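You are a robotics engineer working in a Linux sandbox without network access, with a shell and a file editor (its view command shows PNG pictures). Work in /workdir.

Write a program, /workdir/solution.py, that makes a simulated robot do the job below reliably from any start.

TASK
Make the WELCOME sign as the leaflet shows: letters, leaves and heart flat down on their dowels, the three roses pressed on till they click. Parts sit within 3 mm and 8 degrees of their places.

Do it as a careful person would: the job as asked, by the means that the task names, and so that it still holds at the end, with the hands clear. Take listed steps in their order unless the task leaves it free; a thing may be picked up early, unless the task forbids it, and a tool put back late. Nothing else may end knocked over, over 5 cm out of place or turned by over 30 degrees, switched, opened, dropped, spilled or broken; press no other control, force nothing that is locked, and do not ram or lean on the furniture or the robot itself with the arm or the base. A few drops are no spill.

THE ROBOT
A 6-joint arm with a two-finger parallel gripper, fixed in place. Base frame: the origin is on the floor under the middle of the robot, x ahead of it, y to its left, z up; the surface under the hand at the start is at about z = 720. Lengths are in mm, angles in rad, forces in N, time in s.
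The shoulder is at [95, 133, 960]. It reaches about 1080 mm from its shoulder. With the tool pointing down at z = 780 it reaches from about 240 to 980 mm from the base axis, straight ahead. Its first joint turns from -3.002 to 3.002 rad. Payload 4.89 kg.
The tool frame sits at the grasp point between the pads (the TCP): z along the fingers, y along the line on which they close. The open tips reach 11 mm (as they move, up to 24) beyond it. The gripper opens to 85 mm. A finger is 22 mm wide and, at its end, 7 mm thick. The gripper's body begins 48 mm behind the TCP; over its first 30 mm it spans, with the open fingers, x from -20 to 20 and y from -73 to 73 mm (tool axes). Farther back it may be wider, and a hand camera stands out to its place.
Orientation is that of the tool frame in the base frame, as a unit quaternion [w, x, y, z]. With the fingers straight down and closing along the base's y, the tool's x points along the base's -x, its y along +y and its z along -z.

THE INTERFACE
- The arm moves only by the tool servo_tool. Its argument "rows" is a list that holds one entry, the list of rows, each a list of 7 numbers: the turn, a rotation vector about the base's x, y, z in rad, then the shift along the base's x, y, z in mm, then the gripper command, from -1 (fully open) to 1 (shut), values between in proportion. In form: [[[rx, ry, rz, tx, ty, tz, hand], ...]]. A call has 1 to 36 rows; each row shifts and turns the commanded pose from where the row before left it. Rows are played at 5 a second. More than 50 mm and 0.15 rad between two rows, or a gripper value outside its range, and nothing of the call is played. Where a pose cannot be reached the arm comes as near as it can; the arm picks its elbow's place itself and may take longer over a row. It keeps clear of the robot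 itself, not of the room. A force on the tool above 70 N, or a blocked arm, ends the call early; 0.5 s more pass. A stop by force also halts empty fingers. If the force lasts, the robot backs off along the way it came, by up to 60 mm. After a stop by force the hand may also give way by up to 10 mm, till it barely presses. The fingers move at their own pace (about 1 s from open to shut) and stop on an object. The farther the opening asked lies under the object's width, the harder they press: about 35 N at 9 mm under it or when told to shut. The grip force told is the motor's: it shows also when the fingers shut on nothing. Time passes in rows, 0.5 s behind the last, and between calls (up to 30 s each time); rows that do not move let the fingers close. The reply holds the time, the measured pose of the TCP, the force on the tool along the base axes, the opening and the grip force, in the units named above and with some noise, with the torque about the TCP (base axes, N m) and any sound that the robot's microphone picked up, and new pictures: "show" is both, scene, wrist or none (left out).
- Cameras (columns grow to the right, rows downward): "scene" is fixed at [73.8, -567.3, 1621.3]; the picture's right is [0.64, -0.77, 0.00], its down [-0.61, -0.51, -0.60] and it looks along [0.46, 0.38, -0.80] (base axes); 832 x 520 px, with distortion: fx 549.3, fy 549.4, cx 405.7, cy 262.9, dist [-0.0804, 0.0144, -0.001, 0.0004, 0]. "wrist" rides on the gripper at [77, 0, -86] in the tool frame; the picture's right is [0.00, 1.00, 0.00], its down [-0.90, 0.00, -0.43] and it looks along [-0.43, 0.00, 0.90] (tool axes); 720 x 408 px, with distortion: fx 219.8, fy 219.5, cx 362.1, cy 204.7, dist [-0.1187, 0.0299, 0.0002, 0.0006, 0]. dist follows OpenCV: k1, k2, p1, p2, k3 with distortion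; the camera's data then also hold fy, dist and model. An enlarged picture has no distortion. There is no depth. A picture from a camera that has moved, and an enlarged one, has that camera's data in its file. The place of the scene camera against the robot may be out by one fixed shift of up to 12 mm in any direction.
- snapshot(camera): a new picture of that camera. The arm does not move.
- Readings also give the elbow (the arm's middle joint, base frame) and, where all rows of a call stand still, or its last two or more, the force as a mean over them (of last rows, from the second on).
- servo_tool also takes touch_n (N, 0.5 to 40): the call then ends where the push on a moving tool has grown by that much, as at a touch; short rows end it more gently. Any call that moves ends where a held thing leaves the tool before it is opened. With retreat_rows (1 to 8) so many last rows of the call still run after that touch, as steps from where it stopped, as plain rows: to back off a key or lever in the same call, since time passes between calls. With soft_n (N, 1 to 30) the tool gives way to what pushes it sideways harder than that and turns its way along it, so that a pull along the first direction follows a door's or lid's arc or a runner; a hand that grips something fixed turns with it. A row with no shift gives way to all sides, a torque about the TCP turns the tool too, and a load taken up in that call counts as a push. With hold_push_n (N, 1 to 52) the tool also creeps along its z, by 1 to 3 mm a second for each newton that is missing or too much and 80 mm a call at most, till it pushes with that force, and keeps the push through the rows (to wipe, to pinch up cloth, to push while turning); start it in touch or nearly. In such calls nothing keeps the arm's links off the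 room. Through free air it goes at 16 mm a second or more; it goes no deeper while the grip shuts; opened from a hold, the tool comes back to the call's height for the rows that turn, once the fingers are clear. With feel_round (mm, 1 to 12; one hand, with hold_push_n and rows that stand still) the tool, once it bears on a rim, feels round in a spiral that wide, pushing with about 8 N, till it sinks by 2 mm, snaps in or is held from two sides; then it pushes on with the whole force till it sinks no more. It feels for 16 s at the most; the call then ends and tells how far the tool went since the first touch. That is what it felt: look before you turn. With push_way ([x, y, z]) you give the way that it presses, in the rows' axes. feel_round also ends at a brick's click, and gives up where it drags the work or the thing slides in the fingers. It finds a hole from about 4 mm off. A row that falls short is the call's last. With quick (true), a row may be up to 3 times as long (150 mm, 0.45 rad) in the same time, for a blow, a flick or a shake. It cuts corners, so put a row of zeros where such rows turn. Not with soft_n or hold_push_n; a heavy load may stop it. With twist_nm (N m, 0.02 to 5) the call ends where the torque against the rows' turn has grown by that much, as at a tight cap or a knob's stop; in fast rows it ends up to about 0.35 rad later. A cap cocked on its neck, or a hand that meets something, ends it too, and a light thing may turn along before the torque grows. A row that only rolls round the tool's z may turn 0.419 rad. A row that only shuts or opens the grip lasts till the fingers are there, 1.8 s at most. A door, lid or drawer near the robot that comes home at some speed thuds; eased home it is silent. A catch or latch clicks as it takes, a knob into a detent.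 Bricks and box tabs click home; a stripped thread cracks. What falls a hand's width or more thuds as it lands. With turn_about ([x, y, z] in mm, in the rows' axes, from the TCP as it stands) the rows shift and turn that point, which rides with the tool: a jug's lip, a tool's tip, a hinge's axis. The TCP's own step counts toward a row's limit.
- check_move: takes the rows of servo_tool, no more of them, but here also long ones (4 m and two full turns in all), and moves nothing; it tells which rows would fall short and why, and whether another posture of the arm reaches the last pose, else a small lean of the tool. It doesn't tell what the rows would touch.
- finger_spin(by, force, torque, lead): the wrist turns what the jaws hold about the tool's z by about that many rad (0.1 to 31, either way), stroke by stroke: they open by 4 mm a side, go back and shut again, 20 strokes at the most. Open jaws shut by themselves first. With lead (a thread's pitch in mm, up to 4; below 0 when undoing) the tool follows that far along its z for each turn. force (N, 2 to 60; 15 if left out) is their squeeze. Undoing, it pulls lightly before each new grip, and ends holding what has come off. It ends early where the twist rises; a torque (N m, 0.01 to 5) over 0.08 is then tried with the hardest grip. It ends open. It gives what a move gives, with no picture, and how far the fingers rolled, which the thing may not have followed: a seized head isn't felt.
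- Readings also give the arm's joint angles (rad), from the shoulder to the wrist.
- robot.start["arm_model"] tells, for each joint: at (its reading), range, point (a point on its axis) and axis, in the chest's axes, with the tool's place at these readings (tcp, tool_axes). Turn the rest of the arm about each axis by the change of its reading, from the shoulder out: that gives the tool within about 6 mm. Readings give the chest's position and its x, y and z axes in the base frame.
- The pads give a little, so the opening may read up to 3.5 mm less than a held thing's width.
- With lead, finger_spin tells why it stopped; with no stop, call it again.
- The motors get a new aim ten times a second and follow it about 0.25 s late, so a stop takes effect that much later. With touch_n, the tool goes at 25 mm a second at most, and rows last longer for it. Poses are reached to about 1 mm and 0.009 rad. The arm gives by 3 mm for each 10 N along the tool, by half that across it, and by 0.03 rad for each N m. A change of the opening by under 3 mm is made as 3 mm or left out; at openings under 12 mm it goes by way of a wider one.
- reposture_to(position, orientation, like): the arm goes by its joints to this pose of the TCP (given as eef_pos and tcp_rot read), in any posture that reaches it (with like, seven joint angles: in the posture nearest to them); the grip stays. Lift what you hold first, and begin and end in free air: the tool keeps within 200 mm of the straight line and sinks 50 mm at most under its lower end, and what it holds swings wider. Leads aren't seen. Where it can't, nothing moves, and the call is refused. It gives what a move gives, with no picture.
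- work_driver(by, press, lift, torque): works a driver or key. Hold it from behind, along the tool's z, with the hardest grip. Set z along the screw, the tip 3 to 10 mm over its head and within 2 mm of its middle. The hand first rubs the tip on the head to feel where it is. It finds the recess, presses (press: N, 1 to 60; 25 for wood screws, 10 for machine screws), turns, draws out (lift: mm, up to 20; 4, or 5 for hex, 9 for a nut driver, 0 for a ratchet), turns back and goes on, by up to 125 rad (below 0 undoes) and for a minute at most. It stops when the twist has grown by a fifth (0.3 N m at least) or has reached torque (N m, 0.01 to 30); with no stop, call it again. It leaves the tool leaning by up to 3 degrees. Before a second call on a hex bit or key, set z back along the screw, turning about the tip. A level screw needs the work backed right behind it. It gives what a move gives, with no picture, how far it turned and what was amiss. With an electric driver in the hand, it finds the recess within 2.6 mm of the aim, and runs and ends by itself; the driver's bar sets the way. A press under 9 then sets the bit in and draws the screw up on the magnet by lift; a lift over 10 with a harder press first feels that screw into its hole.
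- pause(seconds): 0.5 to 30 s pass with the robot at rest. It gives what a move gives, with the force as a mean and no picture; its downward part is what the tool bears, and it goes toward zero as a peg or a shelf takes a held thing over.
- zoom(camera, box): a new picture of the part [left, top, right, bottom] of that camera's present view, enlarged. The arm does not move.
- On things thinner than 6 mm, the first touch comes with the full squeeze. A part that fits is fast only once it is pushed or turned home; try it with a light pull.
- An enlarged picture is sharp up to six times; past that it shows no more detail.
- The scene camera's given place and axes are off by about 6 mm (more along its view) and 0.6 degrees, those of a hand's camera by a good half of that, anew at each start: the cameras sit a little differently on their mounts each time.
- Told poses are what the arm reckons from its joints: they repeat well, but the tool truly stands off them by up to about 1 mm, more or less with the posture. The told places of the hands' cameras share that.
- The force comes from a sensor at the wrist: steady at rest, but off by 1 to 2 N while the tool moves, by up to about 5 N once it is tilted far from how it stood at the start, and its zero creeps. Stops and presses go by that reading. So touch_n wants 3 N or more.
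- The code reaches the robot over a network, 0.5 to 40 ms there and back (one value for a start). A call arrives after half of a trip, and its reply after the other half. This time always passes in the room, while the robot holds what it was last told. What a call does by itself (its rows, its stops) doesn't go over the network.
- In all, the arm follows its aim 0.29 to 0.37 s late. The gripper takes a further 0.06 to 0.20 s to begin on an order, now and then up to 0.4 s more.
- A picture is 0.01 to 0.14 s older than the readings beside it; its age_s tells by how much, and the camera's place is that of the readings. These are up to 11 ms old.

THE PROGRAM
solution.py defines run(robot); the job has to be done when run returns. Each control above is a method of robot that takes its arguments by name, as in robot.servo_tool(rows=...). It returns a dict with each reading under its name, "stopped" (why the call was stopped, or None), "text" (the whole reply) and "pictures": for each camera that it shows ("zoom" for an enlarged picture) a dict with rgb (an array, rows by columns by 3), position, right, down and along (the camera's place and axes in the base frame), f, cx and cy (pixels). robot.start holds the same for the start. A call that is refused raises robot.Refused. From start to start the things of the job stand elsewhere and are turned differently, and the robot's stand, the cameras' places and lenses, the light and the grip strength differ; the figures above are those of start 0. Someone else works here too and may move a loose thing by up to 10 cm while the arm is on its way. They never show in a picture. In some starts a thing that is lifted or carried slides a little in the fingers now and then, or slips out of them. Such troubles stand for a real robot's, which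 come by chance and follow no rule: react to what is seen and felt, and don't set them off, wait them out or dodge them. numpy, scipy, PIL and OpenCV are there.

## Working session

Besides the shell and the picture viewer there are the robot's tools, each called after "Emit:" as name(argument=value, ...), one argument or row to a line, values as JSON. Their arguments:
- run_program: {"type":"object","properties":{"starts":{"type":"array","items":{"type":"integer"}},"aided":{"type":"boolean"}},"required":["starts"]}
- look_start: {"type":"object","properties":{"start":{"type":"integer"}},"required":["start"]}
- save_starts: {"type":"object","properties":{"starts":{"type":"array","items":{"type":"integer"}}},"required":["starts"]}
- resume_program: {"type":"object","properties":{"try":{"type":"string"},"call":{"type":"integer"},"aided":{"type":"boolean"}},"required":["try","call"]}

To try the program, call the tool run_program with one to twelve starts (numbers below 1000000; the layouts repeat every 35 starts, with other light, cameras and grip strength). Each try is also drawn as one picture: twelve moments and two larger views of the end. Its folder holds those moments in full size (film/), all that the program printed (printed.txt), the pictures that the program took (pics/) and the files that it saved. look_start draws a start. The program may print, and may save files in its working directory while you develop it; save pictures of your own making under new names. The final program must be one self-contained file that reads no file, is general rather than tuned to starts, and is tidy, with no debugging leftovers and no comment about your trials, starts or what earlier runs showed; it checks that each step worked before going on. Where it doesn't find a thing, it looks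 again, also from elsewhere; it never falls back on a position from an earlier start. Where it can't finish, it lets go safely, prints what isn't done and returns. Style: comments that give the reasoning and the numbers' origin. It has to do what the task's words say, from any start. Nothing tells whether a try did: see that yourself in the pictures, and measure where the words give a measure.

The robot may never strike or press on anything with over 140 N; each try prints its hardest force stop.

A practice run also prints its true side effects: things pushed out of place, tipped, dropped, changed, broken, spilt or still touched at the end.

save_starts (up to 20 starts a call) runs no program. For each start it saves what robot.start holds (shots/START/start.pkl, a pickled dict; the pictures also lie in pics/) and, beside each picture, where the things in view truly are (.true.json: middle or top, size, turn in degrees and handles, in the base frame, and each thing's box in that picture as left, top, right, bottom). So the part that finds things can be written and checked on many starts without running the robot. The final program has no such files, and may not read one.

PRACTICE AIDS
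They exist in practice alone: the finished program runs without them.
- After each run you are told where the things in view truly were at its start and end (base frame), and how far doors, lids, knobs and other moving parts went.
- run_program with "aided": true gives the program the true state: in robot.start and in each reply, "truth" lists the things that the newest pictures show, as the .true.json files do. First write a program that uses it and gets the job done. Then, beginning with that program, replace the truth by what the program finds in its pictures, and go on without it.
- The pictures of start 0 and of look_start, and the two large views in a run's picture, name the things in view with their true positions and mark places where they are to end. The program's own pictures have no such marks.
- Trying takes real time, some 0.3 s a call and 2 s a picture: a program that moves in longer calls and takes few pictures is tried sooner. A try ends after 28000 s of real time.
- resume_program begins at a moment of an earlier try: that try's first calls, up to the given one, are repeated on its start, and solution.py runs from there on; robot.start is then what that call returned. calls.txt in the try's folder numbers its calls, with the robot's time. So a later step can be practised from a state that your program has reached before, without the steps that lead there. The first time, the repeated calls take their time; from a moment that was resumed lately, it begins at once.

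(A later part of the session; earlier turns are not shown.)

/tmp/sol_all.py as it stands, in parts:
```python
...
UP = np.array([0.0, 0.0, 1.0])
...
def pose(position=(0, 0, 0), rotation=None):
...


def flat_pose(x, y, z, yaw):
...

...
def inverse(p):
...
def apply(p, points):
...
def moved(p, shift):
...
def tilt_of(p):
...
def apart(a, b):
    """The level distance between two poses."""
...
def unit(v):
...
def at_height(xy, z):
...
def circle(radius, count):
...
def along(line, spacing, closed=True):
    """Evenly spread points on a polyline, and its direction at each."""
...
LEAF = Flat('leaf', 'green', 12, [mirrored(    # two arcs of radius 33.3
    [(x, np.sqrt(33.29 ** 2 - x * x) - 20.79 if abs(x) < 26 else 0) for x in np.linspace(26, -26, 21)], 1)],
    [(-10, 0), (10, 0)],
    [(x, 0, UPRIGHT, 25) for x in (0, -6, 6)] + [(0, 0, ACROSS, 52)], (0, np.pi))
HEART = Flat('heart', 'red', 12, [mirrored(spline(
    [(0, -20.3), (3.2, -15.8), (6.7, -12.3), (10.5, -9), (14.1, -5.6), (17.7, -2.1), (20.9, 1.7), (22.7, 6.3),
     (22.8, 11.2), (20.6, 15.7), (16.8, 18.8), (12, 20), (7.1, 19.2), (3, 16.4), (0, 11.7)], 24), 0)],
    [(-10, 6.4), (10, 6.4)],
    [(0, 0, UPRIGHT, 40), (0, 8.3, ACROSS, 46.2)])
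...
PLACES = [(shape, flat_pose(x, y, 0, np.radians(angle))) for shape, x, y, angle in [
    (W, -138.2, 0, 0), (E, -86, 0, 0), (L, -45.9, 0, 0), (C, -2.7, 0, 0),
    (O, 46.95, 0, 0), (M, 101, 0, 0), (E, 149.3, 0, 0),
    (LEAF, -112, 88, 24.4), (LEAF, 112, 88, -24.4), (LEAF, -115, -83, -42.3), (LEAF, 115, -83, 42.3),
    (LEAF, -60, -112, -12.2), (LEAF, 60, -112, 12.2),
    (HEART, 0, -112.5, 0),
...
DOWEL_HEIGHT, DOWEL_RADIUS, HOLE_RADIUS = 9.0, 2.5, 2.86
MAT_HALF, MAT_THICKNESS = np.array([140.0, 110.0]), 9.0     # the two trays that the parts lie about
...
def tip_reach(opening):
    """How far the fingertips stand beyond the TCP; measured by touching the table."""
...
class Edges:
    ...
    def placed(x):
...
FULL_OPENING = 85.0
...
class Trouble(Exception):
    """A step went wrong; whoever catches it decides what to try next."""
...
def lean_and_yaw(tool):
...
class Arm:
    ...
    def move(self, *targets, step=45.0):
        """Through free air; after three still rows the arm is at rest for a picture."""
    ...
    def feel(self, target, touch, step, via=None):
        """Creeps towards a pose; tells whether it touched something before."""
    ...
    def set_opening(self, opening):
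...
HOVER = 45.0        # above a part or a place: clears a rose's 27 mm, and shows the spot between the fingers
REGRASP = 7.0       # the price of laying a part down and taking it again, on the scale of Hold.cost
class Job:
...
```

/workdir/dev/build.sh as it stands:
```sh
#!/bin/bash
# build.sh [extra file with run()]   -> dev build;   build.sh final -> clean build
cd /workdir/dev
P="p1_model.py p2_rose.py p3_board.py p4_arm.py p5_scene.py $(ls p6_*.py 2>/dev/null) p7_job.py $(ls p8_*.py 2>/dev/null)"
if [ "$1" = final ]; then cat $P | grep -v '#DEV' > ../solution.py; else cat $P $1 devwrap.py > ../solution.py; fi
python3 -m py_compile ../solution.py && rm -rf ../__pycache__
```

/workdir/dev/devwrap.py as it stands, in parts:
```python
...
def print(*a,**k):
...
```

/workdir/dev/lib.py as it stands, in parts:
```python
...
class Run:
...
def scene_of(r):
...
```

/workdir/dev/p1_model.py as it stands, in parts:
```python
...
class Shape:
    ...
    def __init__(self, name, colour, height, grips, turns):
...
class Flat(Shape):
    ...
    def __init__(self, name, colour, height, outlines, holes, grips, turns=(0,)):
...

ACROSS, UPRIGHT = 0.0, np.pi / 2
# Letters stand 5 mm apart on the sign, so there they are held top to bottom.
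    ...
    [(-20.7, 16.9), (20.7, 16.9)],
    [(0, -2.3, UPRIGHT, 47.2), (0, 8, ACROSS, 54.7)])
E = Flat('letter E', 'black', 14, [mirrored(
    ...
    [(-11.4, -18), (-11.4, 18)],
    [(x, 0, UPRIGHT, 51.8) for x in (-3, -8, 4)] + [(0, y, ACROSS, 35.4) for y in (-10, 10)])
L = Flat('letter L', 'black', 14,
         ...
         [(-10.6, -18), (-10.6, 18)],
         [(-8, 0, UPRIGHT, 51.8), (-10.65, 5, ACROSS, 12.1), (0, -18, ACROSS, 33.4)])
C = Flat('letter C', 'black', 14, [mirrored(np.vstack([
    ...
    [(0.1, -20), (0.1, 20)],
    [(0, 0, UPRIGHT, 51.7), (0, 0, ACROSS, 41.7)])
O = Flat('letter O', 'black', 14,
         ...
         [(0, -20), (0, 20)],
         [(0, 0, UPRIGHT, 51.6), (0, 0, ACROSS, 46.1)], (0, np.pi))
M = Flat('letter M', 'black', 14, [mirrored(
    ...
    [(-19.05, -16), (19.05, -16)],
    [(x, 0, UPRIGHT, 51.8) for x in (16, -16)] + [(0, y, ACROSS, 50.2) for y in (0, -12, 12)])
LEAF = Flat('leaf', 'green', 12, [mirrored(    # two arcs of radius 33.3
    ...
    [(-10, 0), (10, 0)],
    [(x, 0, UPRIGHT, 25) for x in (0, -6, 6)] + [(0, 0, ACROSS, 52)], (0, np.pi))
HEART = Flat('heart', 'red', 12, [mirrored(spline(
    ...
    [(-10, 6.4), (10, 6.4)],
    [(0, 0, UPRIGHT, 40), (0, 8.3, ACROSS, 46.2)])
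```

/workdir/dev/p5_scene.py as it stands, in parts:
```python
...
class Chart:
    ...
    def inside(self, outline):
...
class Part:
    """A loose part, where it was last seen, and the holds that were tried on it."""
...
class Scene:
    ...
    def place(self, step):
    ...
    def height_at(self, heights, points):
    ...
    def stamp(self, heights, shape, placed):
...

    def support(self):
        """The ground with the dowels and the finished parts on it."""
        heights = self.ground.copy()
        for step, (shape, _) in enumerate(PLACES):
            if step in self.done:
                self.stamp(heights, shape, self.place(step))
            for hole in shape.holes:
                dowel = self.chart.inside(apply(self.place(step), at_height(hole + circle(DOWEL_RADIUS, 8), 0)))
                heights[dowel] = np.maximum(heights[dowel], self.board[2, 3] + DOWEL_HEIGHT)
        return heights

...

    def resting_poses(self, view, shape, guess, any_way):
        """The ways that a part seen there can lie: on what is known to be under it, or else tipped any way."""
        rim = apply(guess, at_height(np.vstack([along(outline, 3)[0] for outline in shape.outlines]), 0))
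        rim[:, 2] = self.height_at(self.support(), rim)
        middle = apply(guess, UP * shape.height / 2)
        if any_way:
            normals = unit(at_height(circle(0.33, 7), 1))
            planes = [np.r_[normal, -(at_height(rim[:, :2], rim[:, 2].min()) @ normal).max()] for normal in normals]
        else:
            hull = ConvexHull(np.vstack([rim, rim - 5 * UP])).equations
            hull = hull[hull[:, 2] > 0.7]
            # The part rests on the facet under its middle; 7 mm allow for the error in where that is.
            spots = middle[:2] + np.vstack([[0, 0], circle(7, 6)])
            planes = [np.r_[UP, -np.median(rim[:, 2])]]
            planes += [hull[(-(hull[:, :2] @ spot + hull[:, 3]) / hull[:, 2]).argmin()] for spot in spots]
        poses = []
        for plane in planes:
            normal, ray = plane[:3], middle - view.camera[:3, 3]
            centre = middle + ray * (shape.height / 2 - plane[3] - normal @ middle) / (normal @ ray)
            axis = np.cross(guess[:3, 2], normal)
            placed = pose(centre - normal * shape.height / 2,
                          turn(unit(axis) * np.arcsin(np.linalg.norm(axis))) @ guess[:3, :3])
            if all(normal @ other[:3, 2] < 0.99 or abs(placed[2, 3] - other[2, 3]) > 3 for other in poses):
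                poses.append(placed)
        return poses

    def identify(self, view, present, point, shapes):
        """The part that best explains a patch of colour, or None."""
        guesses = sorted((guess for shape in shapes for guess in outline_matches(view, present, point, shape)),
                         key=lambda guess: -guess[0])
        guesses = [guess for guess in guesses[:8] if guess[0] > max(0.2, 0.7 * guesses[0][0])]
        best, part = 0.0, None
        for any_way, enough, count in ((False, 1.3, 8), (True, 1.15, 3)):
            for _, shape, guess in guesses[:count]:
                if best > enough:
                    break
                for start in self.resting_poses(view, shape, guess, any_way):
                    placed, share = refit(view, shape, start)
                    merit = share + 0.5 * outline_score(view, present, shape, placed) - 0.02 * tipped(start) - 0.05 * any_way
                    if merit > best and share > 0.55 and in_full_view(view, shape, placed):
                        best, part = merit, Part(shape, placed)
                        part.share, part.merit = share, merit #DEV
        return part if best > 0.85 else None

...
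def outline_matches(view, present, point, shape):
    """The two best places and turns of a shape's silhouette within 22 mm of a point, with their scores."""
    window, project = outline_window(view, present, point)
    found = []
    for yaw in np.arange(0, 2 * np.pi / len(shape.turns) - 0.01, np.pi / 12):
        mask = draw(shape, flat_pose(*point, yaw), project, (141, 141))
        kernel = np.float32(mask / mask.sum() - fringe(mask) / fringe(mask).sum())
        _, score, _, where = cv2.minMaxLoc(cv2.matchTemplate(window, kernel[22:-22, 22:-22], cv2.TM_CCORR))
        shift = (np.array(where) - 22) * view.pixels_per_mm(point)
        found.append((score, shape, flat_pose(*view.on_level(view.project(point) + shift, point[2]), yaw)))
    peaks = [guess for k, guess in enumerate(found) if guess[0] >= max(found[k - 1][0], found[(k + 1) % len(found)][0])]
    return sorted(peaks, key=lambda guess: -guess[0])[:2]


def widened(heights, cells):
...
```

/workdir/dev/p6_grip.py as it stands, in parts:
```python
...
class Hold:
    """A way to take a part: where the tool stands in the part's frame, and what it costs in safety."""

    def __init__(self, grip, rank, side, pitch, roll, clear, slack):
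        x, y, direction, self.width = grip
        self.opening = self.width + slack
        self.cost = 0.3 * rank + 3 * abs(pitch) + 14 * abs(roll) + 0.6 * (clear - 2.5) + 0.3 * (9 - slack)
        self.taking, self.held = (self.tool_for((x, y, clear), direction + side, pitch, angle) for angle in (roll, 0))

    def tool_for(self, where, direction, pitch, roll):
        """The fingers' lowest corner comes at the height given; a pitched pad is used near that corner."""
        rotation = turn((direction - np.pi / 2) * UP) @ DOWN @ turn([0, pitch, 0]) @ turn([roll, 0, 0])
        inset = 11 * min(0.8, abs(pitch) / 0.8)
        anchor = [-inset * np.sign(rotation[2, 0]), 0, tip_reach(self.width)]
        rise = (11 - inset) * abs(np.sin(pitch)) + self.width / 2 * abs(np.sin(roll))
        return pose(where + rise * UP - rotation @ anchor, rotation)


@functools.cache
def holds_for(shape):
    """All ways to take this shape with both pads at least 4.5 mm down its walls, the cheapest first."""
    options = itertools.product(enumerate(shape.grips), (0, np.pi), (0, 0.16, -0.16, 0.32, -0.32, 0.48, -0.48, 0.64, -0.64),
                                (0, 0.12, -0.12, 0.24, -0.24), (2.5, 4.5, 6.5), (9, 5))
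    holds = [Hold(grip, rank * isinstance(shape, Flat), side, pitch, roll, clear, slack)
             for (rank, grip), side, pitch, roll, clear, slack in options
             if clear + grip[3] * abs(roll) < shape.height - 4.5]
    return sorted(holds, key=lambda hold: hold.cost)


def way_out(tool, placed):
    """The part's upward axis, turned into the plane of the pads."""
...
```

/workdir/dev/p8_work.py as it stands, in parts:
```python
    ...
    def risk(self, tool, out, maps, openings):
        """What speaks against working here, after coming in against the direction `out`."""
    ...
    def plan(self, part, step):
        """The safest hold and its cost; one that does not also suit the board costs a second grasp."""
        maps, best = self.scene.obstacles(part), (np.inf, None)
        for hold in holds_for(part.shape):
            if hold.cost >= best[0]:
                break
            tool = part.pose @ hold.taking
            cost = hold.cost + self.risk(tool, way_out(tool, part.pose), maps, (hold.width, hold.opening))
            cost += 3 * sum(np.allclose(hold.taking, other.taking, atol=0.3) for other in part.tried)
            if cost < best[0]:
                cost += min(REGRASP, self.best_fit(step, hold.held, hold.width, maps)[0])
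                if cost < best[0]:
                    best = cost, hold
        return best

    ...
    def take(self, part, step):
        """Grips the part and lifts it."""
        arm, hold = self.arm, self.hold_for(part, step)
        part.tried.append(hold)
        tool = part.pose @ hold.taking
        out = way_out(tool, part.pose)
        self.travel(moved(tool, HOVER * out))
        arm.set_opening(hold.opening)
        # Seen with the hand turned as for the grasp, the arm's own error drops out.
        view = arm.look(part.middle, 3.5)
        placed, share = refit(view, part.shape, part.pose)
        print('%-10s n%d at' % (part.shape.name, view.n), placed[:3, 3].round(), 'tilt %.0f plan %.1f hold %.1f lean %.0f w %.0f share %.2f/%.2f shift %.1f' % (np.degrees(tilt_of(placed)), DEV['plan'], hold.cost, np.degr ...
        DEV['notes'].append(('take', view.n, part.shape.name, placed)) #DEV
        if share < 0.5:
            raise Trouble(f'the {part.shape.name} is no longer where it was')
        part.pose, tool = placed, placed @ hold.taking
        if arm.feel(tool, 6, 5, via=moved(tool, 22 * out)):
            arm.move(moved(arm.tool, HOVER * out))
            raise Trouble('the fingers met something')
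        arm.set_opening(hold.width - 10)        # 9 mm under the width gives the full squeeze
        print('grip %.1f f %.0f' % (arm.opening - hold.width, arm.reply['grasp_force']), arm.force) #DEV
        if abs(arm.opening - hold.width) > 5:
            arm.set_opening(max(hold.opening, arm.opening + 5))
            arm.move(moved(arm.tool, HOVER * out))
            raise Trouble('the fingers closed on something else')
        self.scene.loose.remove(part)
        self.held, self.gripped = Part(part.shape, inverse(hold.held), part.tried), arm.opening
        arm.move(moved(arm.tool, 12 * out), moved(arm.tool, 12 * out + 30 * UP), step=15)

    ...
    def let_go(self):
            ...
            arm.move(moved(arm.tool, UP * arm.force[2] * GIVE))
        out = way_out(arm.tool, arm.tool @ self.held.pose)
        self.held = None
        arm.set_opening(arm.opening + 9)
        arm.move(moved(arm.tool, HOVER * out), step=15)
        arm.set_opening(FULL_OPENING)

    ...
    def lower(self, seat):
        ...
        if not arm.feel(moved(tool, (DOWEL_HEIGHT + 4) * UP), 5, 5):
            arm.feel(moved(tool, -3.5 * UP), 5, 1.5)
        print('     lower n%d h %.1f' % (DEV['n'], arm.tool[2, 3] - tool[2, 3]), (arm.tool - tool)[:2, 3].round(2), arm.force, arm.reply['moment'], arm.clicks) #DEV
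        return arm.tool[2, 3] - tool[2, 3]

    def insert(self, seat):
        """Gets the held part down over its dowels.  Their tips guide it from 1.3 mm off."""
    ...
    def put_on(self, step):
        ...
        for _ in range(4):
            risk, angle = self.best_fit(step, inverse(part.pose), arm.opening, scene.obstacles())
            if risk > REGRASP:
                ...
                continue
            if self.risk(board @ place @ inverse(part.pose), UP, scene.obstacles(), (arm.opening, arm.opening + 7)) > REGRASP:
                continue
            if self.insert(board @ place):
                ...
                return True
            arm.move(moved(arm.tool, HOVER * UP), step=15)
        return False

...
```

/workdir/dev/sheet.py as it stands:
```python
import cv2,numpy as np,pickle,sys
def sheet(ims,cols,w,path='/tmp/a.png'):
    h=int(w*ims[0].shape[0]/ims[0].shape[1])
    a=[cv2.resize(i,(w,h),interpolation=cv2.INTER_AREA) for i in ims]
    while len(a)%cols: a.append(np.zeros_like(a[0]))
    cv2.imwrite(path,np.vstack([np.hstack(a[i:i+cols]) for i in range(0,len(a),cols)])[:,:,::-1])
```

```bash
cd /workdir/dev; cat > sub.py <<'E'
def sub(f,a,b):
    s=open('/workdir/dev/'+f).read(); assert s.count(a)>=1,(f,a); open('/workdir/dev/'+f,'w').write(s.replace(a,b))
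def between(f,a,b,new):
    s=open('/workdir/dev/'+f).read(); i=s.index(a); j=s.index(b,i) if b else len(s); open('/workdir/dev/'+f,'w').write(s[:i]+new+s[j:])
E
python3 - <<'E'
from sub import *
sub('p5_scene.py','"""The two best places','"""The four best places')
sub('p5_scene.py',"key=lambda guess: -guess[0])[:2]","key=lambda guess: -guess[0])[:4]")
sub('p5_scene.py',"guesses = [guess for guess in guesses[:8] if","guesses = [guess for guess in guesses if")
sub('p5_scene.py',"((False, 1.3, 8), (True, 1.15, 3))","((False, 1.25, 14), (True, 1.15, 3))")
between('p5_scene.py',"    def support(self):","    def resting_poses(",'''    def support(self, filling=None):
        """The ground with the finished parts on it, and the dowels but for those of the step at hand."""
        heights = self.ground.copy()
        for step, (shape, _) in enumerate(PLACES):
            if step in self.done:
                self.stamp(heights, shape, self.place(step))
            for hole in shape.holes if step != filling else ():
                dowel = self.chart.inside(apply(self.place(step), at_height(hole + circle(DOWEL_RADIUS, 8), 0)))
                heights[dowel] = np.maximum(heights[dowel], self.board[2, 3] + DOWEL_HEIGHT)
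        return heights

    def obstacles(self, without=None, filling=None):
        """Height maps of all but one part, with a tight and with a roomy margin."""
        heights = self.support(filling)
        for part in self.loose:
            if part is not without:
                self.stamp(heights, part.shape, part.pose)
        return [np.maximum(widened(heights, cells), tall) for cells, tall in zip((1, 3), self.tall)]

''')
between('p6_grip.py',"@functools.cache",None,'''@functools.cache
def holds_for(shape):
    """All ways to take this shape with both pads at least 4.5 mm down its walls, the cheapest first."""
    options = itertools.product(enumerate(shape.grips), (0, np.pi), np.arange(-7, 8) * 0.16,
                                (0, 0.09, -0.09, 0.19, -0.19, 0.29, -0.29), (0, 2.5, 4.5, 6.5), (9, 5))
    holds = [Hold(grip, rank * isinstance(shape, Flat), side, pitch, roll, clear, slack)
             for (rank, grip), side, pitch, roll, clear, slack in options
             if clear + grip[3] * abs(roll) < shape.height - 4.5]
    return sorted(holds, key=lambda hold: hold.cost)
''')
sub('p6_grip.py',"0.6 * (clear - 2.5)","0.6 * abs(clear - 2.5)")
sub('p8_work.py',"""        maps, best = self.scene.obstacles(part), (np.inf, None)
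""","""        maps, placing_maps, best = self.scene.obstacles(part), self.scene.obstacles(part, step), (np.inf, None)
""")
sub('p8_work.py',"way_out(tool, part.pose), maps","-tool[:3, 2], maps")
sub('p8_work.py',"hold.width, maps)[0])","hold.width, placing_maps)[0])")
sub('p8_work.py',"out = way_out(tool, part.pose)\n","out = -tool[:3, 2]\n")
sub('p8_work.py',"arm.move(moved(arm.tool, 12 * out), moved(arm.tool, 12 * out + 30 * UP), step=15)","""free = moved(arm.tool, 10 * part.pose[:3, 2])       # off any dowel that it may have fallen on
        arm.move(free, moved(free, 30 * unit(out + UP)), step=15)""")
sub('p8_work.py',"""        out = way_out(arm.tool, arm.tool @ self.held.pose)
        self.held = None
""","""        self.held = None
""")
sub('p8_work.py',"""        arm.move(moved(arm.tool, HOVER * out), step=15)
        arm.set_opening(FULL_OPENING)""","""        arm.move(moved(arm.tool, HOVER * UP), step=15)
        arm.set_opening(FULL_OPENING)""")
sub('p8_work.py',"arm.opening, scene.obstacles())","arm.opening, scene.obstacles(filling=step))")
sub('p8_work.py',"""            if self.risk(board @ place @ inverse(part.pose), UP, scene.obstacles(), (arm.opening, arm.opening + 7)) > REGRASP:
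""","""            tool = board @ place @ inverse(part.pose)
            if self.risk(tool, UP, scene.obstacles(filling=step), (arm.opening, arm.opening + 7)) > REGRASP:
                print('     risk after measuring') #DEV
""")
sub('p8_work.py',"""            arm.feel(moved(tool, -3.5 * UP), 5, 1.5)
""","""            arm.feel(moved(tool, -3.5 * UP), 5, 1.5)
            if arm.tool[2, 3] - tool[2, 3] > DOWEL_HEIGHT / 2:      # it may only be sticking on a tip's slope
                print('     first h %.1f' % (arm.tool[2, 3] - tool[2, 3])) #DEV
                arm.feel(moved(tool, -2 * UP), 12, 1.5)
""")
E
cat > t15.py <<'E'
# synthetic planner test: parts at random about the mats' edges, far out
from lib import *
import time
DEV={}
r=Run('009_start1'); 
class R: start=pickle.load(open('/workdir/shots/1/start.pkl','rb'))
j=Job(R); sc=j.scene=scene_of(r)
rng=np.random.default_rng(int(sys.argv[1])); bad=[];N=0;t0=time.time(); cs=[]
class V: pass
while N<150:
    step=rng.integers(17); sh=PLACES[step][0]; mat=sc.mats[rng.integers(2)]
    p=rng.uniform(-1,1,2)*(MAT_HALF+70); xy=apply(mat,at_height(p,0))
    if np.hypot(xy[0]-60,xy[1])<880 or np.hypot(xy[0]-60,xy[1])>1000 or apart(pose(xy),sc.board)<235 or sc.height_at(sc.tall[1],xy[None])[0]>730: continue
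    v=V(); v.camera=pose(xy+1e4*UP); g=flat_pose(*xy,rng.uniform(0,6.28))
    ps=sc.resting_poses(v,sh,g,False); P=ps[min(1,len(ps)-1)]
    if tilt_of(P)>.62: continue
    N+=1; part=Part(sh,P); sc.loose=[part]; sc.done=set(range(step))
    c,h=j.plan(part,step); cs.append(c)
    if c>14:
        rad=unit(xy[:2]-[60,0]); print(sh.name,xy[:2].round(),'r %.0f tilt %.0f out %.2f cost %.1f'%(np.hypot(xy[0]-60,xy[1]),np.degrees(tilt_of(P)),P[:2,2]@rad,c), h and (round(h.cost,1),h.width,np.degrees(np.linalg.norm(lean_and_yaw(P@h.taking)[0])).round()))
print(np.histogram(np.minimum(cs,99),[0,2,7,10,14,20,100])[0],time.time()-t0)
E
python3 t15.py 0
```

```text
heart [ 747. -617.] r 924 tilt 0 out 0.00 cost 18.7 (np.float64(1.7), 40, np.float64(11.0))
[99 44  5  1  1  0] 33.30218577384949
```

```bash
cd /workdir/dev; python3 - <<'E'
from lib import *
def grip(sh,x,y,d):
    u=np.array([np.cos(d),np.sin(d)]); w=np.array([-u[1],u[0]])
    p=np.vstack([along(o,.1)[0] for o in sh.outlines])-[x,y]; p=p[abs(p@w)<11]; s=p@u
    hi=p[s>s.max()-.25]@w; lo=p[s<s.min()+.25]@w
    c=np.array([x,y])+u*(s.max()+s.min())/2
    print(sh.name,np.degrees(d).round(),'centre',c.round(1),'w %.1f'%np.ptp(s),'contacts',hi.min().round(1),hi.max().round(1),lo.min().round(1),lo.max().round(1))
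for a in(40,45,50): grip(HEART,-1,-1.3,np.radians(-a))
for a in(45,): grip(O,0,0,np.radians(a))
for a in(45,55): grip(C,0,0,np.radians(a))
grip(E,0,0,.971); grip(L,0,0,-.998); grip(M,0,0,.801); grip(W,5.2,0,.834); grip(LEAF,9,0,np.pi/2)
E
```

```text
heart -40.0 centre [-5.3  2.3] w 40.7 contacts 8.5 11.0 -1.7 2.6
heart -45.0 centre [-5.3  3. ] w 39.7 contacts -10.9 10.9 -2.4 1.8
heart -50.0 centre [-4.4  2.8] w 40.8 contacts -10.9 -10.2 -4.2 0.6
letter O 45.0 centre [-0. -0.] w 52.1 contacts -0.6 5.1 -5.0 0.6
letter C 45.0 centre [0.1 0.1] w 50.3 contacts 1.2 6.5 -6.8 -1.6
letter C 55.0 centre [0.  0.1] w 51.4 contacts -0.3 5.3 -5.3 -0.1
letter E 56.0 centre [0. 0.] w 62.7 contacts -0.1 0.4 -0.4 0.1
letter L -57.0 centre [ 0. -0.] w 61.6 contacts -0.3 0.1 -0.1 0.4
letter M 46.0 centre [0. 0.] w 72.1 contacts -0.2 0.3 -0.3 0.2
letter W 48.0 centre [ 5.2 -0. ] w 69.7 contacts -0.1 0.2 -0.2 0.4
leaf 90.0 centre [ 9. -0.] w 25.0 contacts 5.1 10.9 5.1 10.9
```

```bash
cd /workdir/dev; python3 - <<'E'
from sub import *
sub('p1_model.py',"[(0, -2.3, UPRIGHT, 47.2), (0, 8, ACROSS, 54.7)])","[(0, -2.3, UPRIGHT, 47.2), (0, 8, ACROSS, 54.7)] + slanting(5.2, 0, 48, 69.7))")
sub('p1_model.py',"[(0, y, ACROSS, 35.4) for y in (-10, 10)])","[(0, y, ACROSS, 35.4) for y in (-10, 10)] + slanting(0, 0, 56, 62.7))")
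sub('p1_model.py',"(0, -18, ACROSS, 33.4)])","(0, -18, ACROSS, 33.4), (0, 0, -1.0, 61.6)])")
sub('p1_model.py',"(0, 0, ACROSS, 41.7)])","(0, 0, ACROSS, 41.7)] + slanting(0, 0, 50, 50.9))")
sub('p1_model.py',"(0, 0, ACROSS, 46.1)], (0, np.pi))","(0, 0, ACROSS, 46.1)] + slanting(0, 0, 45, 52.1), (0, np.pi))")
sub('p1_model.py',"for y in (0, -12, 12)])","for y in (0, -12, 12)] + slanting(0, 0, 46, 72.1))")
sub('p1_model.py',"for x in (0, -6, 6)] + [(0, 0, ACROSS, 52)]","for x in (0, -4, 4, -8, 8)] + [(0, 0, ACROSS, 52)]")
sub('p1_model.py',"(0, 8.3, ACROSS, 46.2)])","(0, 8.3, ACROSS, 46.2)] + slanting(5.3, 3, 45, 39.7))")
sub('p1_model.py',"ACROSS, UPRIGHT = 0.0","""def slanting(x, y, degrees, width):
    \"\"\"A grip from corner to corner, and its mirror image.\"\"\"
    return [(side * x, y, side * np.radians(degrees), width) for side in (1, -1)]


ACROSS, UPRIGHT = 0.0""")
between('p6_grip.py',"    def __init__(self, grip","    def tool_for",'''    def __init__(self, shape, grip, side, pitch, roll, clear, slack):
        x, y, direction, self.width = grip
        self.opening, self.depth = self.width + slack, shape.height - clear - self.width * abs(roll)
        self.cost = 3 * abs(pitch) + 14 * abs(roll) + 0.6 * abs(clear - 2.5) + 0.3 * (9 - slack)
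        if isinstance(shape, Flat):
            self.cost += 0.3 * shape.grips.index(grip) + 3 * (direction not in (ACROSS, UPRIGHT))
        self.taking, self.held = (self.tool_for((x, y, clear), direction + side, pitch, angle) for angle in (roll, 0))

''')
between('p6_grip.py',"    options = itertools.product(",None,'''    pitches, rolls = np.arange(-7, 8) * 0.16, (0, 0.09, -0.09, 0.19, -0.19, 0.29, -0.29)
    holds = [Hold(shape, grip, side, pitch, roll, clear, slack)
             for grip, roll, clear in itertools.product(shape.grips, rolls, (0, 2.5, 4.5, 6.5))
             if clear + grip[3] * abs(roll) < shape.height - 4.5
             for side, pitch, slack in itertools.product((0, np.pi), pitches, (9, 5))]
    return sorted(holds, key=lambda hold: hold.cost)
''')
between('p8_work.py',"        if arm.feel(tool, 6, 5,","        arm.set_opening(hold.width - 10)",'''        held = hold.held
        if arm.feel(tool, 6, 5, via=moved(tool, 22 * out)):
            # The rim of a mat may stop a finger and still leave wall enough.  The tips reach farther as they shut.
            arm.move(moved(arm.tool, out * (0.3 + tip_reach(hold.width) - tip_reach(hold.opening))))
            short = (arm.tool - tool)[:3, 3] @ placed[:3, :3]
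            print('short', short, end=' ') #DEV
            if hold.depth - short[2] < 2.2:
                arm.move(moved(arm.tool, HOVER * out))
                raise Trouble('the fingers met something')
            held = moved(held, short)
''')
sub('p8_work.py',"Part(part.shape, inverse(hold.held), part.tried)","Part(part.shape, inverse(held), part.tried)")
E
python3 t15.py 1 & python3 t15.py 2; wait; ./build.sh x_all.py
```

```text
leaf [ 813. -626.] r 980 tilt 0 out 0.00 cost 18.1 (np.float64(3.7), 52, np.float64(19.0))
[83 60  3  3  1  0] 33.35007929801941
[78 64  6  2  0  0] 37.143287658691406
```

Emit:
run_program(
  starts=[1,2,3,4,5,6],
)

```text
start 1: the program ran to its end; ended at 819 s after 393 calls; force stops 0; side effects: none; picture: runs/010_start1/film.png
truly, at the start (base frame, mm): round sign board middle [724.0, -169.0, 735.0], turned -90.0 degrees; wooden letter w middle [695.0, 96.0, 736.0], turned -96.0 degrees; wooden letter e middle [580.0, 90.0, 736.0], turned 14.0 degrees; wooden letter l middle [536.0, 190.0, 733.0], turned -119.0 degrees; wooden letter c middle [780.0, 136.0, 736.0], turned -59.0 degrees; wooden letter o middle [824.0, 298.0, 732.0], turned 117.0 degrees; wooden letter m middle [973.0, 150.0, 727.0], turned -127.0 degrees; wooden letter e middle [887.0, 63.0, 727.0], turned -125.0 degrees; wooden leaf middle [923.0, -427.0, 726.0], turned -76.0 degrees; wooden leaf middle [777.0, -532.0, 735.0], turned -173.0 degrees; wooden leaf middle [850.0, -536.0, 733.0], turned 107.0 degrees; wooden leaf middle [705.0, -417.0, 735.0], turned -91.0 degrees; wooden leaf middle [736.0, -589.0, 735.0], turned 55.0 degrees; wooden leaf middle [587.0, -558.0, 735.0], turned 19.0 degrees; wooden heart middle [697.0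, 169.0, 735.0], turned -93.0 degrees; large rose middle [705.0, -490.0, 742.0], turned 0.0 degrees
truly, at the end (base frame, mm): round sign board middle [724.0, -169.0, 735.0], turned -90.0 degrees; wooden letter e middle [724.0, -83.0, 748.0], turned -89.0 degrees; wooden letter l middle [724.0, -122.0, 748.0], turned -89.0 degrees; wooden letter c middle [724.0, -166.0, 748.0], turned -90.0 degrees; wooden letter o middle [725.0, -215.0, 748.0], turned -90.0 degrees; wooden letter m middle [725.0, -270.0, 748.0], turned -90.0 degrees; wooden letter e middle [725.0, -318.0, 748.0], turned -90.0 degrees; wooden leaf middle [611.0, -110.0, 747.0], turned 78.0 degrees; wooden leaf middle [641.0, -54.0, 747.0], turned 48.0 degrees; wooden leaf middle [612.0, -229.0, 747.0], turned -78.0 degrees; wooden leaf middle [642.0, -284.0, 747.0], turned -47.0 degrees; wooden leaf middle [813.0, -280.0, 747.0], turned -114.0 degrees; wooden heart middle [612.0, -170.0, 747.0], turned -90.0 degrees; large rose middle [842.0, -168.0, 755.0], turned -107.0 degrees; small rose middle [831.0, -226.0, 753.0], turned -54.0 degrees; flower board middle [705.0, -490.0, 724.0], turned -90.0 degrees
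real 973 cpu 109 calls 393 pics 115 clock 819.1 done 17

start 2: the program ran to its end; ended at 785 s after 396 calls; force stops 0; side effects: none; picture: runs/010_start2/film.png
truly, at the start (base frame, mm): round sign board middle [640.0, -165.0, 735.0], turned -90.0 degrees; wooden letter w middle [598.0, 101.0, 736.0], turned -96.0 degrees; wooden letter e middle [633.0, 246.0, 736.0], turned 120.0 degrees; wooden letter l middle [523.0, 131.0, 736.0], turned 6.0 degrees; wooden letter c middle [466.0, 199.0, 736.0], turned 101.0 degrees; wooden letter o middle [516.0, 273.0, 736.0], turned 53.0 degrees; wooden letter m middle [747.0, 83.0, 734.0], turned -116.0 degrees; wooden letter e middle [764.0, 226.0, 732.0], turned 64.0 degrees; wooden leaf middle [747.0, -426.0, 733.0], turned -41.0 degrees; wooden leaf middle [548.0, -395.0, 735.0], turned -19.0 degrees; wooden leaf middle [798.0, -562.0, 726.0], turned 68.0 degrees; wooden leaf middle [602.0, -418.0, 735.0], turned -97.0 degrees; wooden leaf middle [482.0, -601.0, 732.0], turned 124.0 degrees; wooden leaf middle [480.0, -506.0, 735.0], turned 12.0 degrees; wooden heart middle [600.0, 174.0, 735.0], turned -93.0 degrees; large rose middle [601.0, -503.0, 742.0], turned 78.0 degrees
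truly, at the end (base frame, mm): round sign board middle [640.0, -165.0, 735.0], turned -90.0 degrees; wooden letter w middle [640.0, -27.0, 748.0], turned -90.0 degrees; wooden letter e middle [640.0, -78.0, 748.0], turned -90.0 degrees; wooden letter l middle [640.0, -119.0, 748.0], turned -90.0 degrees; wooden letter c middle [640.0, -162.0, 748.0], turned -90.0 degrees; wooden letter o middle [640.0, -212.0, 748.0], turned -90.0 degrees; wooden letter m middle [641.0, -266.0, 748.0], turned -90.0 degrees; wooden letter e middle [641.0, -314.0, 748.0], turned -90.0 degrees; wooden leaf middle [528.0, -105.0, 747.0], turned 78.0 degrees; wooden leaf middle [728.0, -277.0, 747.0], turned 66.0 degrees; wooden leaf middle [528.0, -225.0, 747.0], turned -78.0 degrees; wooden leaf middle [557.0, -50.0, 747.0], turned 48.0 degrees; wooden leaf middle [557.0, -280.0, 747.0], turned 132.0 degrees; wooden leaf middle [727.0, -53.0, 747.0], turned -66.0 degrees; wooden heart middle [528.0, -165.0, 747.0], turned -90.0 degrees; large rose middle [758.0, -165.0, 755.0], turned -56.0 degrees
real 943 cpu 95 calls 396 pics 118 clock 784.6 done 17

start 3: the program ran to its end; ended at 804 s after 406 calls; force stops 0; side effects: none; picture: runs/010_start3/film.png
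truly, at the start (base frame, mm): round sign board middle [790.0, -15.0, 735.0], turned -90.0 degrees; wooden letter w middle [755.0, 237.0, 736.0], turned -95.0 degrees; wooden letter e middle [884.0, 275.0, 736.0], turned -103.0 degrees; wooden letter l middle [584.0, 328.0, 727.0], turned 21.0 degrees; wooden letter c middle [978.0, 292.0, 727.0], turned 141.0 degrees; wooden letter o middle [652.0, 217.0, 736.0], turned -9.0 degrees; wooden letter m middle [757.0, 432.0, 733.0], turned -167.0 degrees; wooden letter e middle [680.0, 359.0, 736.0], turned 1.0 degrees; wooden leaf middle [873.0, -233.0, 735.0], turned 173.0 degrees; wooden leaf middle [620.0, -334.0, 735.0], turned 109.0 degrees; wooden leaf middle [903.0, -373.0, 731.0], turned 105.0 degrees; wooden leaf middle [806.0, -275.0, 735.0], turned -131.0 degrees; wooden leaf middle [642.0, -430.0, 735.0], turned 177.0 degrees; wooden leaf middle [712.0, -529.0, 726.0], turned -127.0 degrees; wooden heart middle [756.0, 310.0, 735.0], turned -92.0 degrees; large rose middle [755.0, -340.0, 742.0], turned 0.0 degrees
truly, at the end (base frame, mm): round sign board middle [790.0, -15.0, 735.0], turned -90.0 degrees; wooden letter w middle [790.0, 124.0, 748.0], turned -90.0 degrees; wooden letter e middle [790.0, 71.0, 748.0], turned -90.0 degrees; wooden letter l middle [790.0, 31.0, 748.0], turned -90.0 degrees; wooden letter c middle [790.0, -12.0, 748.0], turned -90.0 degrees; wooden letter o middle [790.0, -62.0, 748.0], turned 90.0 degrees; wooden letter m middle [790.0, -116.0, 748.0], turned -89.0 degrees; wooden letter e middle [790.0, -164.0, 748.0], turned -90.0 degrees; wooden leaf middle [707.0, 100.0, 747.0], turned 48.0 degrees; wooden leaf middle [707.0, -130.0, 747.0], turned -48.0 degrees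; wooden leaf middle [678.0, -75.0, 747.0], turned -78.0 degrees; wooden leaf middle [879.0, -127.0, 747.0], turned 66.0 degrees; wooden leaf middle [678.0, 45.0, 747.0], turned 78.0 degrees; wooden leaf middle [878.0, 97.0, 747.0], turned 114.0 degrees; wooden heart middle [678.0, -15.0, 747.0], turned -90.0 degrees; large rose middle [908.0, -15.0, 755.0], turned -76.0 degrees
real 970 cpu 94 calls 406 pics 119 clock 804.1 done 17

start 4: the program ran to its end; ended at 789 s after 401 calls; force stops 0; side effects: none; picture: runs/010_start4/film.png
truly, at the start (base frame, mm): round sign board middle [690.0, -15.0, 735.0], turned -90.0 degrees; wooden letter w middle [637.0, 246.0, 736.0], turned -99.0 degrees; wooden letter e middle [554.0, 419.0, 736.0], turned -93.0 degrees; wooden letter l middle [738.0, 395.0, 736.0], turned -58.0 degrees; wooden letter c middle [723.0, 254.0, 736.0], turned 118.0 degrees; wooden letter o middle [840.0, 230.0, 727.0], turned -139.0 degrees; wooden letter m middle [954.0, 355.0, 727.0], turned 63.0 degrees; wooden letter e middle [560.0, 235.0, 736.0], turned 139.0 degrees; wooden leaf middle [741.0, -237.0, 735.0], turned -12.0 degrees; wooden leaf middle [485.0, -304.0, 731.0], turned -169.0 degrees; wooden leaf middle [611.0, -399.0, 735.0], turned 136.0 degrees; wooden leaf middle [645.0, -262.0, 735.0], turned -92.0 degrees; wooden leaf middle [583.0, -262.0, 735.0], turned -46.0 degrees; wooden leaf middle [485.0, -418.0, 731.0], turned -161.0 degrees; wooden heart middle [643.0, 318.0, 735.0], turned -96.0 degrees; large rose middle [644.0, -335.0, 742.0], turned -1.0 degrees
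truly, at the end (base frame, mm): round sign board middle [690.0, -15.0, 735.0], turned -90.0 degrees; wooden letter w middle [690.0, 124.0, 748.0], turned -90.0 degrees; wooden letter e middle [690.0, 71.0, 748.0], turned -90.0 degrees; wooden letter l middle [690.0, 31.0, 748.0], turned -90.0 degrees; wooden letter c middle [690.0, -12.0, 748.0], turned -90.0 degrees; wooden letter o middle [690.0, -62.0, 748.0], turned 89.0 degrees; wooden letter m middle [690.0, -116.0, 748.0], turned -90.0 degrees; wooden letter e middle [690.0, -165.0, 748.0], turned -90.0 degrees; wooden leaf middle [778.0, 97.0, 747.0], turned 114.0 degrees; wooden leaf middle [578.0, -75.0, 747.0], turned 102.0 degrees; wooden leaf middle [607.0, 99.0, 747.0], turned -133.0 degrees; wooden leaf middle [778.0, -127.0, 747.0], turned 66.0 degrees; wooden leaf middle [606.0, -130.0, 747.0], turned 132.0 degrees; wooden leaf middle [578.0, 46.0, 747.0], turned 77.0 degrees; wooden heart middle [578.0, -15.0, 747.0], turned -90.0 degrees; large rose middle [808.0, -15.0, 755.0], turned -75.0 degrees
real 973 cpu 95 calls 401 pics 115 clock 788.5 done 17

start 5: the program ran to its end; ended at 725 s after 361 calls; force stops 0; side effects: none; picture: runs/010_start5/film.png
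truly, at the start (base frame, mm): round sign board middle [714.0, -61.0, 735.0], turned -89.0 degrees; wooden letter w middle [705.0, 187.0, 736.0], turned -95.0 degrees; wooden letter e middle [542.0, 199.0, 727.0], turned 3.0 degrees; wooden letter l middle [943.0, 330.0, 727.0], turned 84.0 degrees; wooden letter c middle [900.0, 184.0, 727.0], turned 136.0 degrees; wooden letter o middle [786.0, 364.0, 736.0], turned -121.0 degrees; wooden letter m middle [661.0, 374.0, 735.0], turned 138.0 degrees; wooden letter e middle [778.0, 193.0, 736.0], turned 98.0 degrees; wooden leaf middle [784.0, -288.0, 735.0], turned 154.0 degrees; wooden leaf middle [586.0, -568.0, 726.0], turned -87.0 degrees; wooden leaf middle [661.0, -470.0, 735.0], turned -177.0 degrees; wooden leaf middle [689.0, -321.0, 735.0], turned -110.0 degrees; wooden leaf middle [602.0, -420.0, 735.0], turned -86.0 degrees; wooden leaf middle [559.0, -345.0, 732.0], turned -101.0 degrees; wooden heart middle [706.0, 260.0, 735.0], turned -92.0 degrees; large rose middle [705.0, -390.0, 742.0], turned 0.0 degrees
truly, at the end (base frame, mm): round sign board middle [714.0, -61.0, 735.0], turned -89.0 degrees; wooden letter w middle [711.0, 77.0, 748.0], turned -89.0 degrees; wooden letter e middle [717.0, -210.0, 748.0], turned -89.0 degrees; wooden letter l middle [713.0, -15.0, 748.0], turned -88.0 degrees; wooden letter c middle [713.0, -59.0, 748.0], turned -88.0 degrees; wooden letter o middle [715.0, -108.0, 748.0], turned 91.0 degrees; wooden letter m middle [716.0, -162.0, 748.0], turned -89.0 degrees; wooden letter e middle [712.0, 25.0, 748.0], turned -89.0 degrees; wooden leaf middle [804.0, -172.0, 747.0], turned -113.0 degrees; wooden leaf middle [628.0, 51.0, 747.0], turned 49.0 degrees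; wooden leaf middle [601.0, -3.0, 747.0], turned 79.0 degrees; wooden leaf middle [633.0, -179.0, 747.0], turned 134.0 degrees; wooden leaf middle [799.0, 53.0, 747.0], turned 115.0 degrees; wooden leaf middle [603.0, -123.0, 747.0], turned -77.0 degrees; wooden heart middle [601.0, -64.0, 747.0], turned -89.0 degrees; large rose middle [832.0, -59.0, 755.0], turned -106.0 degrees
real 834 cpu 87 calls 361 pics 112 clock 724.8 done 17

start 6: the program ran to its end; ended at 753 s after 373 calls; force stops 0; side effects: none; picture: runs/010_start6/film.png
truly, at the start (base frame, mm): round sign board middle [740.0, -115.0, 735.0], turned -90.0 degrees; wooden letter w middle [751.0, 151.0, 736.0], turned 110.0 degrees; wooden letter e middle [572.0, 255.0, 736.0], turned -68.0 degrees; wooden letter l middle [679.0, 113.0, 736.0], turned -111.0 degrees; wooden letter c middle [918.0, 236.0, 727.0], turned 5.0 degrees; wooden letter o middle [581.0, 129.0, 736.0], turned 115.0 degrees; wooden letter m middle [694.0, 289.0, 736.0], turned 110.0 degrees; wooden letter e middle [782.0, 304.0, 736.0], turned 8.0 degrees; wooden leaf middle [838.0, -374.0, 735.0], turned -153.0 degrees; wooden leaf middle [841.0, -449.0, 735.0], turned 134.0 degrees; wooden leaf middle [783.0, -530.0, 735.0], turned 91.0 degrees; wooden leaf middle [705.0, -367.0, 735.0], turned -91.0 degrees; wooden leaf middle [852.0, -532.0, 733.0], turned -178.0 degrees; wooden leaf middle [535.0, -436.0, 726.0], turned -72.0 degrees; wooden heart middle [691.0, 214.0, 735.0], turned -84.0 degrees; large rose middle [705.0, -440.0, 742.0], turned 0.0 degrees
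truly, at the end (base frame, mm): round sign board middle [740.0, -115.0, 735.0], turned -90.0 degrees; wooden letter w middle [740.0, 24.0, 748.0], turned -90.0 degrees; wooden letter e middle [741.0, -264.0, 748.0], turned -90.0 degrees; wooden letter l middle [740.0, -69.0, 748.0], turned -90.0 degrees; wooden letter c middle [740.0, -112.0, 748.0], turned -90.0 degrees; wooden letter o middle [740.0, -162.0, 748.0], turned -90.0 degrees; wooden letter m middle [740.0, -216.0, 748.0], turned -90.0 degrees; wooden letter e middle [740.0, -29.0, 748.0], turned -90.0 degrees; wooden leaf middle [656.0, -230.0, 747.0], turned 132.0 degrees; wooden leaf middle [657.0, -1.0, 747.0], turned -132.0 degrees; wooden leaf middle [828.0, -227.0, 747.0], turned -114.0 degrees; wooden leaf middle [828.0, -3.0, 747.0], turned 115.0 degrees; wooden leaf middle [628.0, -175.0, 747.0], turned -79.0 degrees; wooden leaf middle [628.0, -55.0, 747.0], turned 78.0 degrees; wooden heart middle [627.0, -115.0, 747.0], turned -90.0 degrees; large rose middle [858.0, -115.0, 755.0], turned -106.0 degrees
real 897 cpu 92 calls 373 pics 112 clock 753.1 done 17
```

```bash
cd /workdir; mkdir -p dev/bak; cat dev/p[1-8]_*.py > dev/bak/v010.py; python3 dev/brief.py 010
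```

```text
== 010_start1
survey 17 [('rose', (0.68))] mats 2 leaflet True
letter O   n112 at [824. 297. 725.] tilt 12 plan 9.2 hold 1.7 lean 25 w 46 share 0.83/0.77 shift 0.3 grip -0.5 f 26 [-0.74  1.3   0.62]
     risk 23.995000569304313
     set aside [793. 240. 756.] 2.1568982395890655
letter O   n125 at [797. 236. 729.] tilt 0 plan 0.0 hold 0.0 lean 0 w 52 share 0.86/0.99 shift 0.6 grip 0.1 f 30 [-0.13  0.31  0.23]
   not there any more: letter M 140 [972.5  149.51 726.65]
leaf       n273 at [ 846. -537.  727.] tilt 34 plan 9.3 hold 3.7 lean 41 w 25 share 0.99/0.90 shift 0.5 grip 0.2 f 30 [ 1.14  1.87 -1.19]
not done [] 3
   press forces ['8.96', '8.57', '10.14']
== 010_start2
survey 17 [('rose', (0.74)), ('er C', (0.8)), ('er M', (0.77)), ('er E', (0.73))] mats 2 leaflet True
letter W   n40 at [598. 101. 729.] tilt 0 plan 0.0 hold 0.0 lean 0 w 47 share 0.91/0.97 shift 0.2 grip 0.3 f 36 [ 0.63  0.3  -0.01]
   [call 44 stopped: stopped in row 5: the held thing left the tool; the commanded pose is now the measured one]
letter W: stopped in row 5: the held thing left the tool; the commanded pose is now the measured one
   recover at [570.9  -0.1 810. ] opening 37.1 47.5 fallen True
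letter L   n90 at [523. 131. 729.] tilt 0 plan 1.5 hold 0.0 lean 0 w 52 share 0.90/0.95 shift 0.1 grip 0.0 f 36 [ 0.97  0.57 -0.69]
     risk after measuring
     risk 33.040770539258084
     set aside [537. 112. 753.] 4.51888021945687
letter L   n106 at [538. 105. 729.] tilt 0 plan 1.5 hold 0.0 lean 0 w 52 share 0.97/0.85 shift 0.6 grip 0.0 f 35 [ 0.8   0.52 -0.81]
     first h 7.3
letter C   n125 at [466. 198. 730.] tilt 0 plan 0.0 hold 0.0 lean 0 w 52 share 0.89/0.98 shift 0.4 grip -0.2 f 33 [ 0.25 -0.01  0.19]
     held n130 share 0.90 d [ 0.7 -0.  -2.8] [ 0.2 -3.2 -0.1] | board n131 [0.94 0.94 0.78] [-0.3 -0.2  0.5] [ 0.1 -0.  -0. ]
leaf       n269 at [ 745. -427.  728.] tilt 20 plan 0.9 hold 0.5 lean 13 w 25 share 0.96/0.99 shift 0.5 grip -0.2 f 34 [ 1.38  0.69 -1.66]
     first h 8.3
     lower n279 h 7.4 [0.63 0.42] [ 0.1  0.6 -0.1] [0.0, 0.1, 0.03] 0
leaf       n291 at [ 798. -562.  720.] tilt 0 plan 1.3 hold 1.3 lean 5 w 25 share 0.94/0.99 shift 0.2 grip 0.6 f 36 [0.05 0.16 0.08]
     held n296 share 0.96 d [ 0.8  0.8 -1.9] [ 5.7 -0.9  0. ] | board n297 [0.91 0.93 0.85] [-0.3  0.4  0. ] [ 0.1 -0.1 -0. ]
heart      n309 at [600. 174. 730.] tilt 0 plan 0.0 hold 0.0 lean 0 w 40 share 0.94/0.95 shift 0.0 grip -0.4 f 32 [ 0.9   0.62 -0.65]
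     first h 9.0
small rose n374 at [ 736. -504.  728.] tilt 29 plan 1.5 hold 1.0 lean 10 w 38 share 0.94/0.98 shift 0.1 grip -0.6 f 32 [ 0.71  1.07 -1.3 ]
     held n379 share 1.00 d [0.3 0.2 0.1] [ 1.1 -2.9 -5.3] | board n380 [0.87 0.94 0.  ] [-0.6 -0.5  0.1] [ 0.1 -0.  -0.1]
not done [] 3
   press forces ['9.8']
== 010_start3
survey 17 [('leaf', (0.77))] mats 2 leaflet True
letter L   n76 at [584. 328. 720.] tilt 0 plan 1.5 hold 0.0 lean 0 w 52 share 0.86/0.92 shift 0.3 grip 0.1 f 30 [-0.18 -0.19  0.86]
     risk after measuring
     risk 33.593712787222664
     set aside [813. 248. 752.] 4.66144768004063
letter L   n92 at [813. 240. 728.] tilt 0 plan 1.5 hold 0.0 lean 0 w 52 share 0.98/0.89 shift 0.2 grip 0.1 f 30 [ 0.39 -0.09  1.06]
     risk after measuring
     risk 32.388966502876826
     set aside [814. 247. 752.] 6.409758868083507
letter C   n126 at [978. 292. 720.] tilt 0 plan 2.4 hold 1.4 lean 27 w 52 share 0.80/0.91 shift 0.5 grip -0.2 f 27 [ 0.67 -1.36  1.96]
     first h 8.8
small rose n384 at [ 892. -501.  720.] tilt 0 plan 1.6 hold 1.0 lean 18 w 38 share 0.97/0.94 shift 0.6 grip -0.2 f 28 [ 0.49 -1.35  2.55]
     held n389 share 0.60 d [-1.3  1.6  1.2] [-2.6  1.4 -5.8] | board n390 [0.91 0.9  0.  ] [-0.2  0.1  0.2] [-0.1  0.  -0.1]
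not done [] 3
   press forces ['13.65', '11.08']
== 010_start4
survey 17 [] mats 2 leaflet True
letter E   n58 at [554. 420. 729.] tilt 0 plan 0.0 hold 0.0 lean 0 w 52 share 0.87/0.80 shift 0.6 grip 0.2 f 28 [ 0.28 -0.09  0.76]
     first h 11.2
letter M   n132 at [955. 356. 721.] tilt 0 plan 1.9 hold 1.3 lean 18 w 52 share 0.97/0.96 shift 0.8 grip 0.2 f 28 [-0.4  -0.14 -0.38]
     held n137 share 0.99 d [-1.3 -0.1 -1.8] [-0.   5.2 -0.5] | board n138 [0.9  0.95 0.81] [-0.1 -0.   0.1] [ 0.1  0.1 -0. ]
     first h 11.3
     lower n142 h 11.1 [0.03 0.72] [-0.3 -0.9  1.2] [0.18, -0.07, -0.03] 0
     first h 9.1
leaf       n210 at [ 583. -262.  729.] tilt 0 plan 0.0 hold 0.0 lean 0 w 25 share 0.93/0.98 shift 0.1 grip -0.2 f 28 [ 0.08 -0.37  0.77]
   [call 213 stopped: stopped in row 7: the held thing left the tool; the commanded pose is now the measured one]
leaf: stopped in row 7: the held thing left the tool; the commanded pose is now the measured one
   recover at [ 583.3 -261.8  795.4] opening 14.4 24.8 fallen True
large rose n313 at [ 644. -335.  729.] tilt 0 plan 0.0 hold 0.0 lean 0 w 48 share 1.00/1.00 shift 0.5 grip -1.0 f 31 [-0.5  -0.38  1.85]
     lower n322 h 3.4 [ 0.06 -0.09] [ 0.3 -0.6  0. ] [0.06, -0.02, 0.0] 0
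small rose n366 at [ 778. -500.  721.] tilt 0 plan 0.0 hold 0.0 lean 0 w 38 share 0.98/0.94 shift 0.3 grip -0.4 f 25 [ 0.16 -0.19  0.43]
     first h 5.3
not done [] 3
   press forces ['9.09', '10.29', '8.37']
== 010_start5
survey 17 [] mats 2 leaflet True
leaf       n256 at [ 562. -346.  726.] tilt 33 plan 2.4 hold 1.7 lean 26 w 25 share 0.99/0.97 shift 0.6 grip 0.7 f 26 [ 1.13 -0.81  0.94]
     held n261 share 0.90 d [-0.3 -0.6 -1.2] [-5.2  1.   1. ] | board n262 [0.92 0.95 0.87] [ 0.1 -0.3  0.1] [ 0. -0. -0.]
not done [] 3
   press forces ['9.68']
== 010_start6
survey 17 [] mats 2 leaflet True
not done [] 3
   press forces ['9.', '10.4']
```

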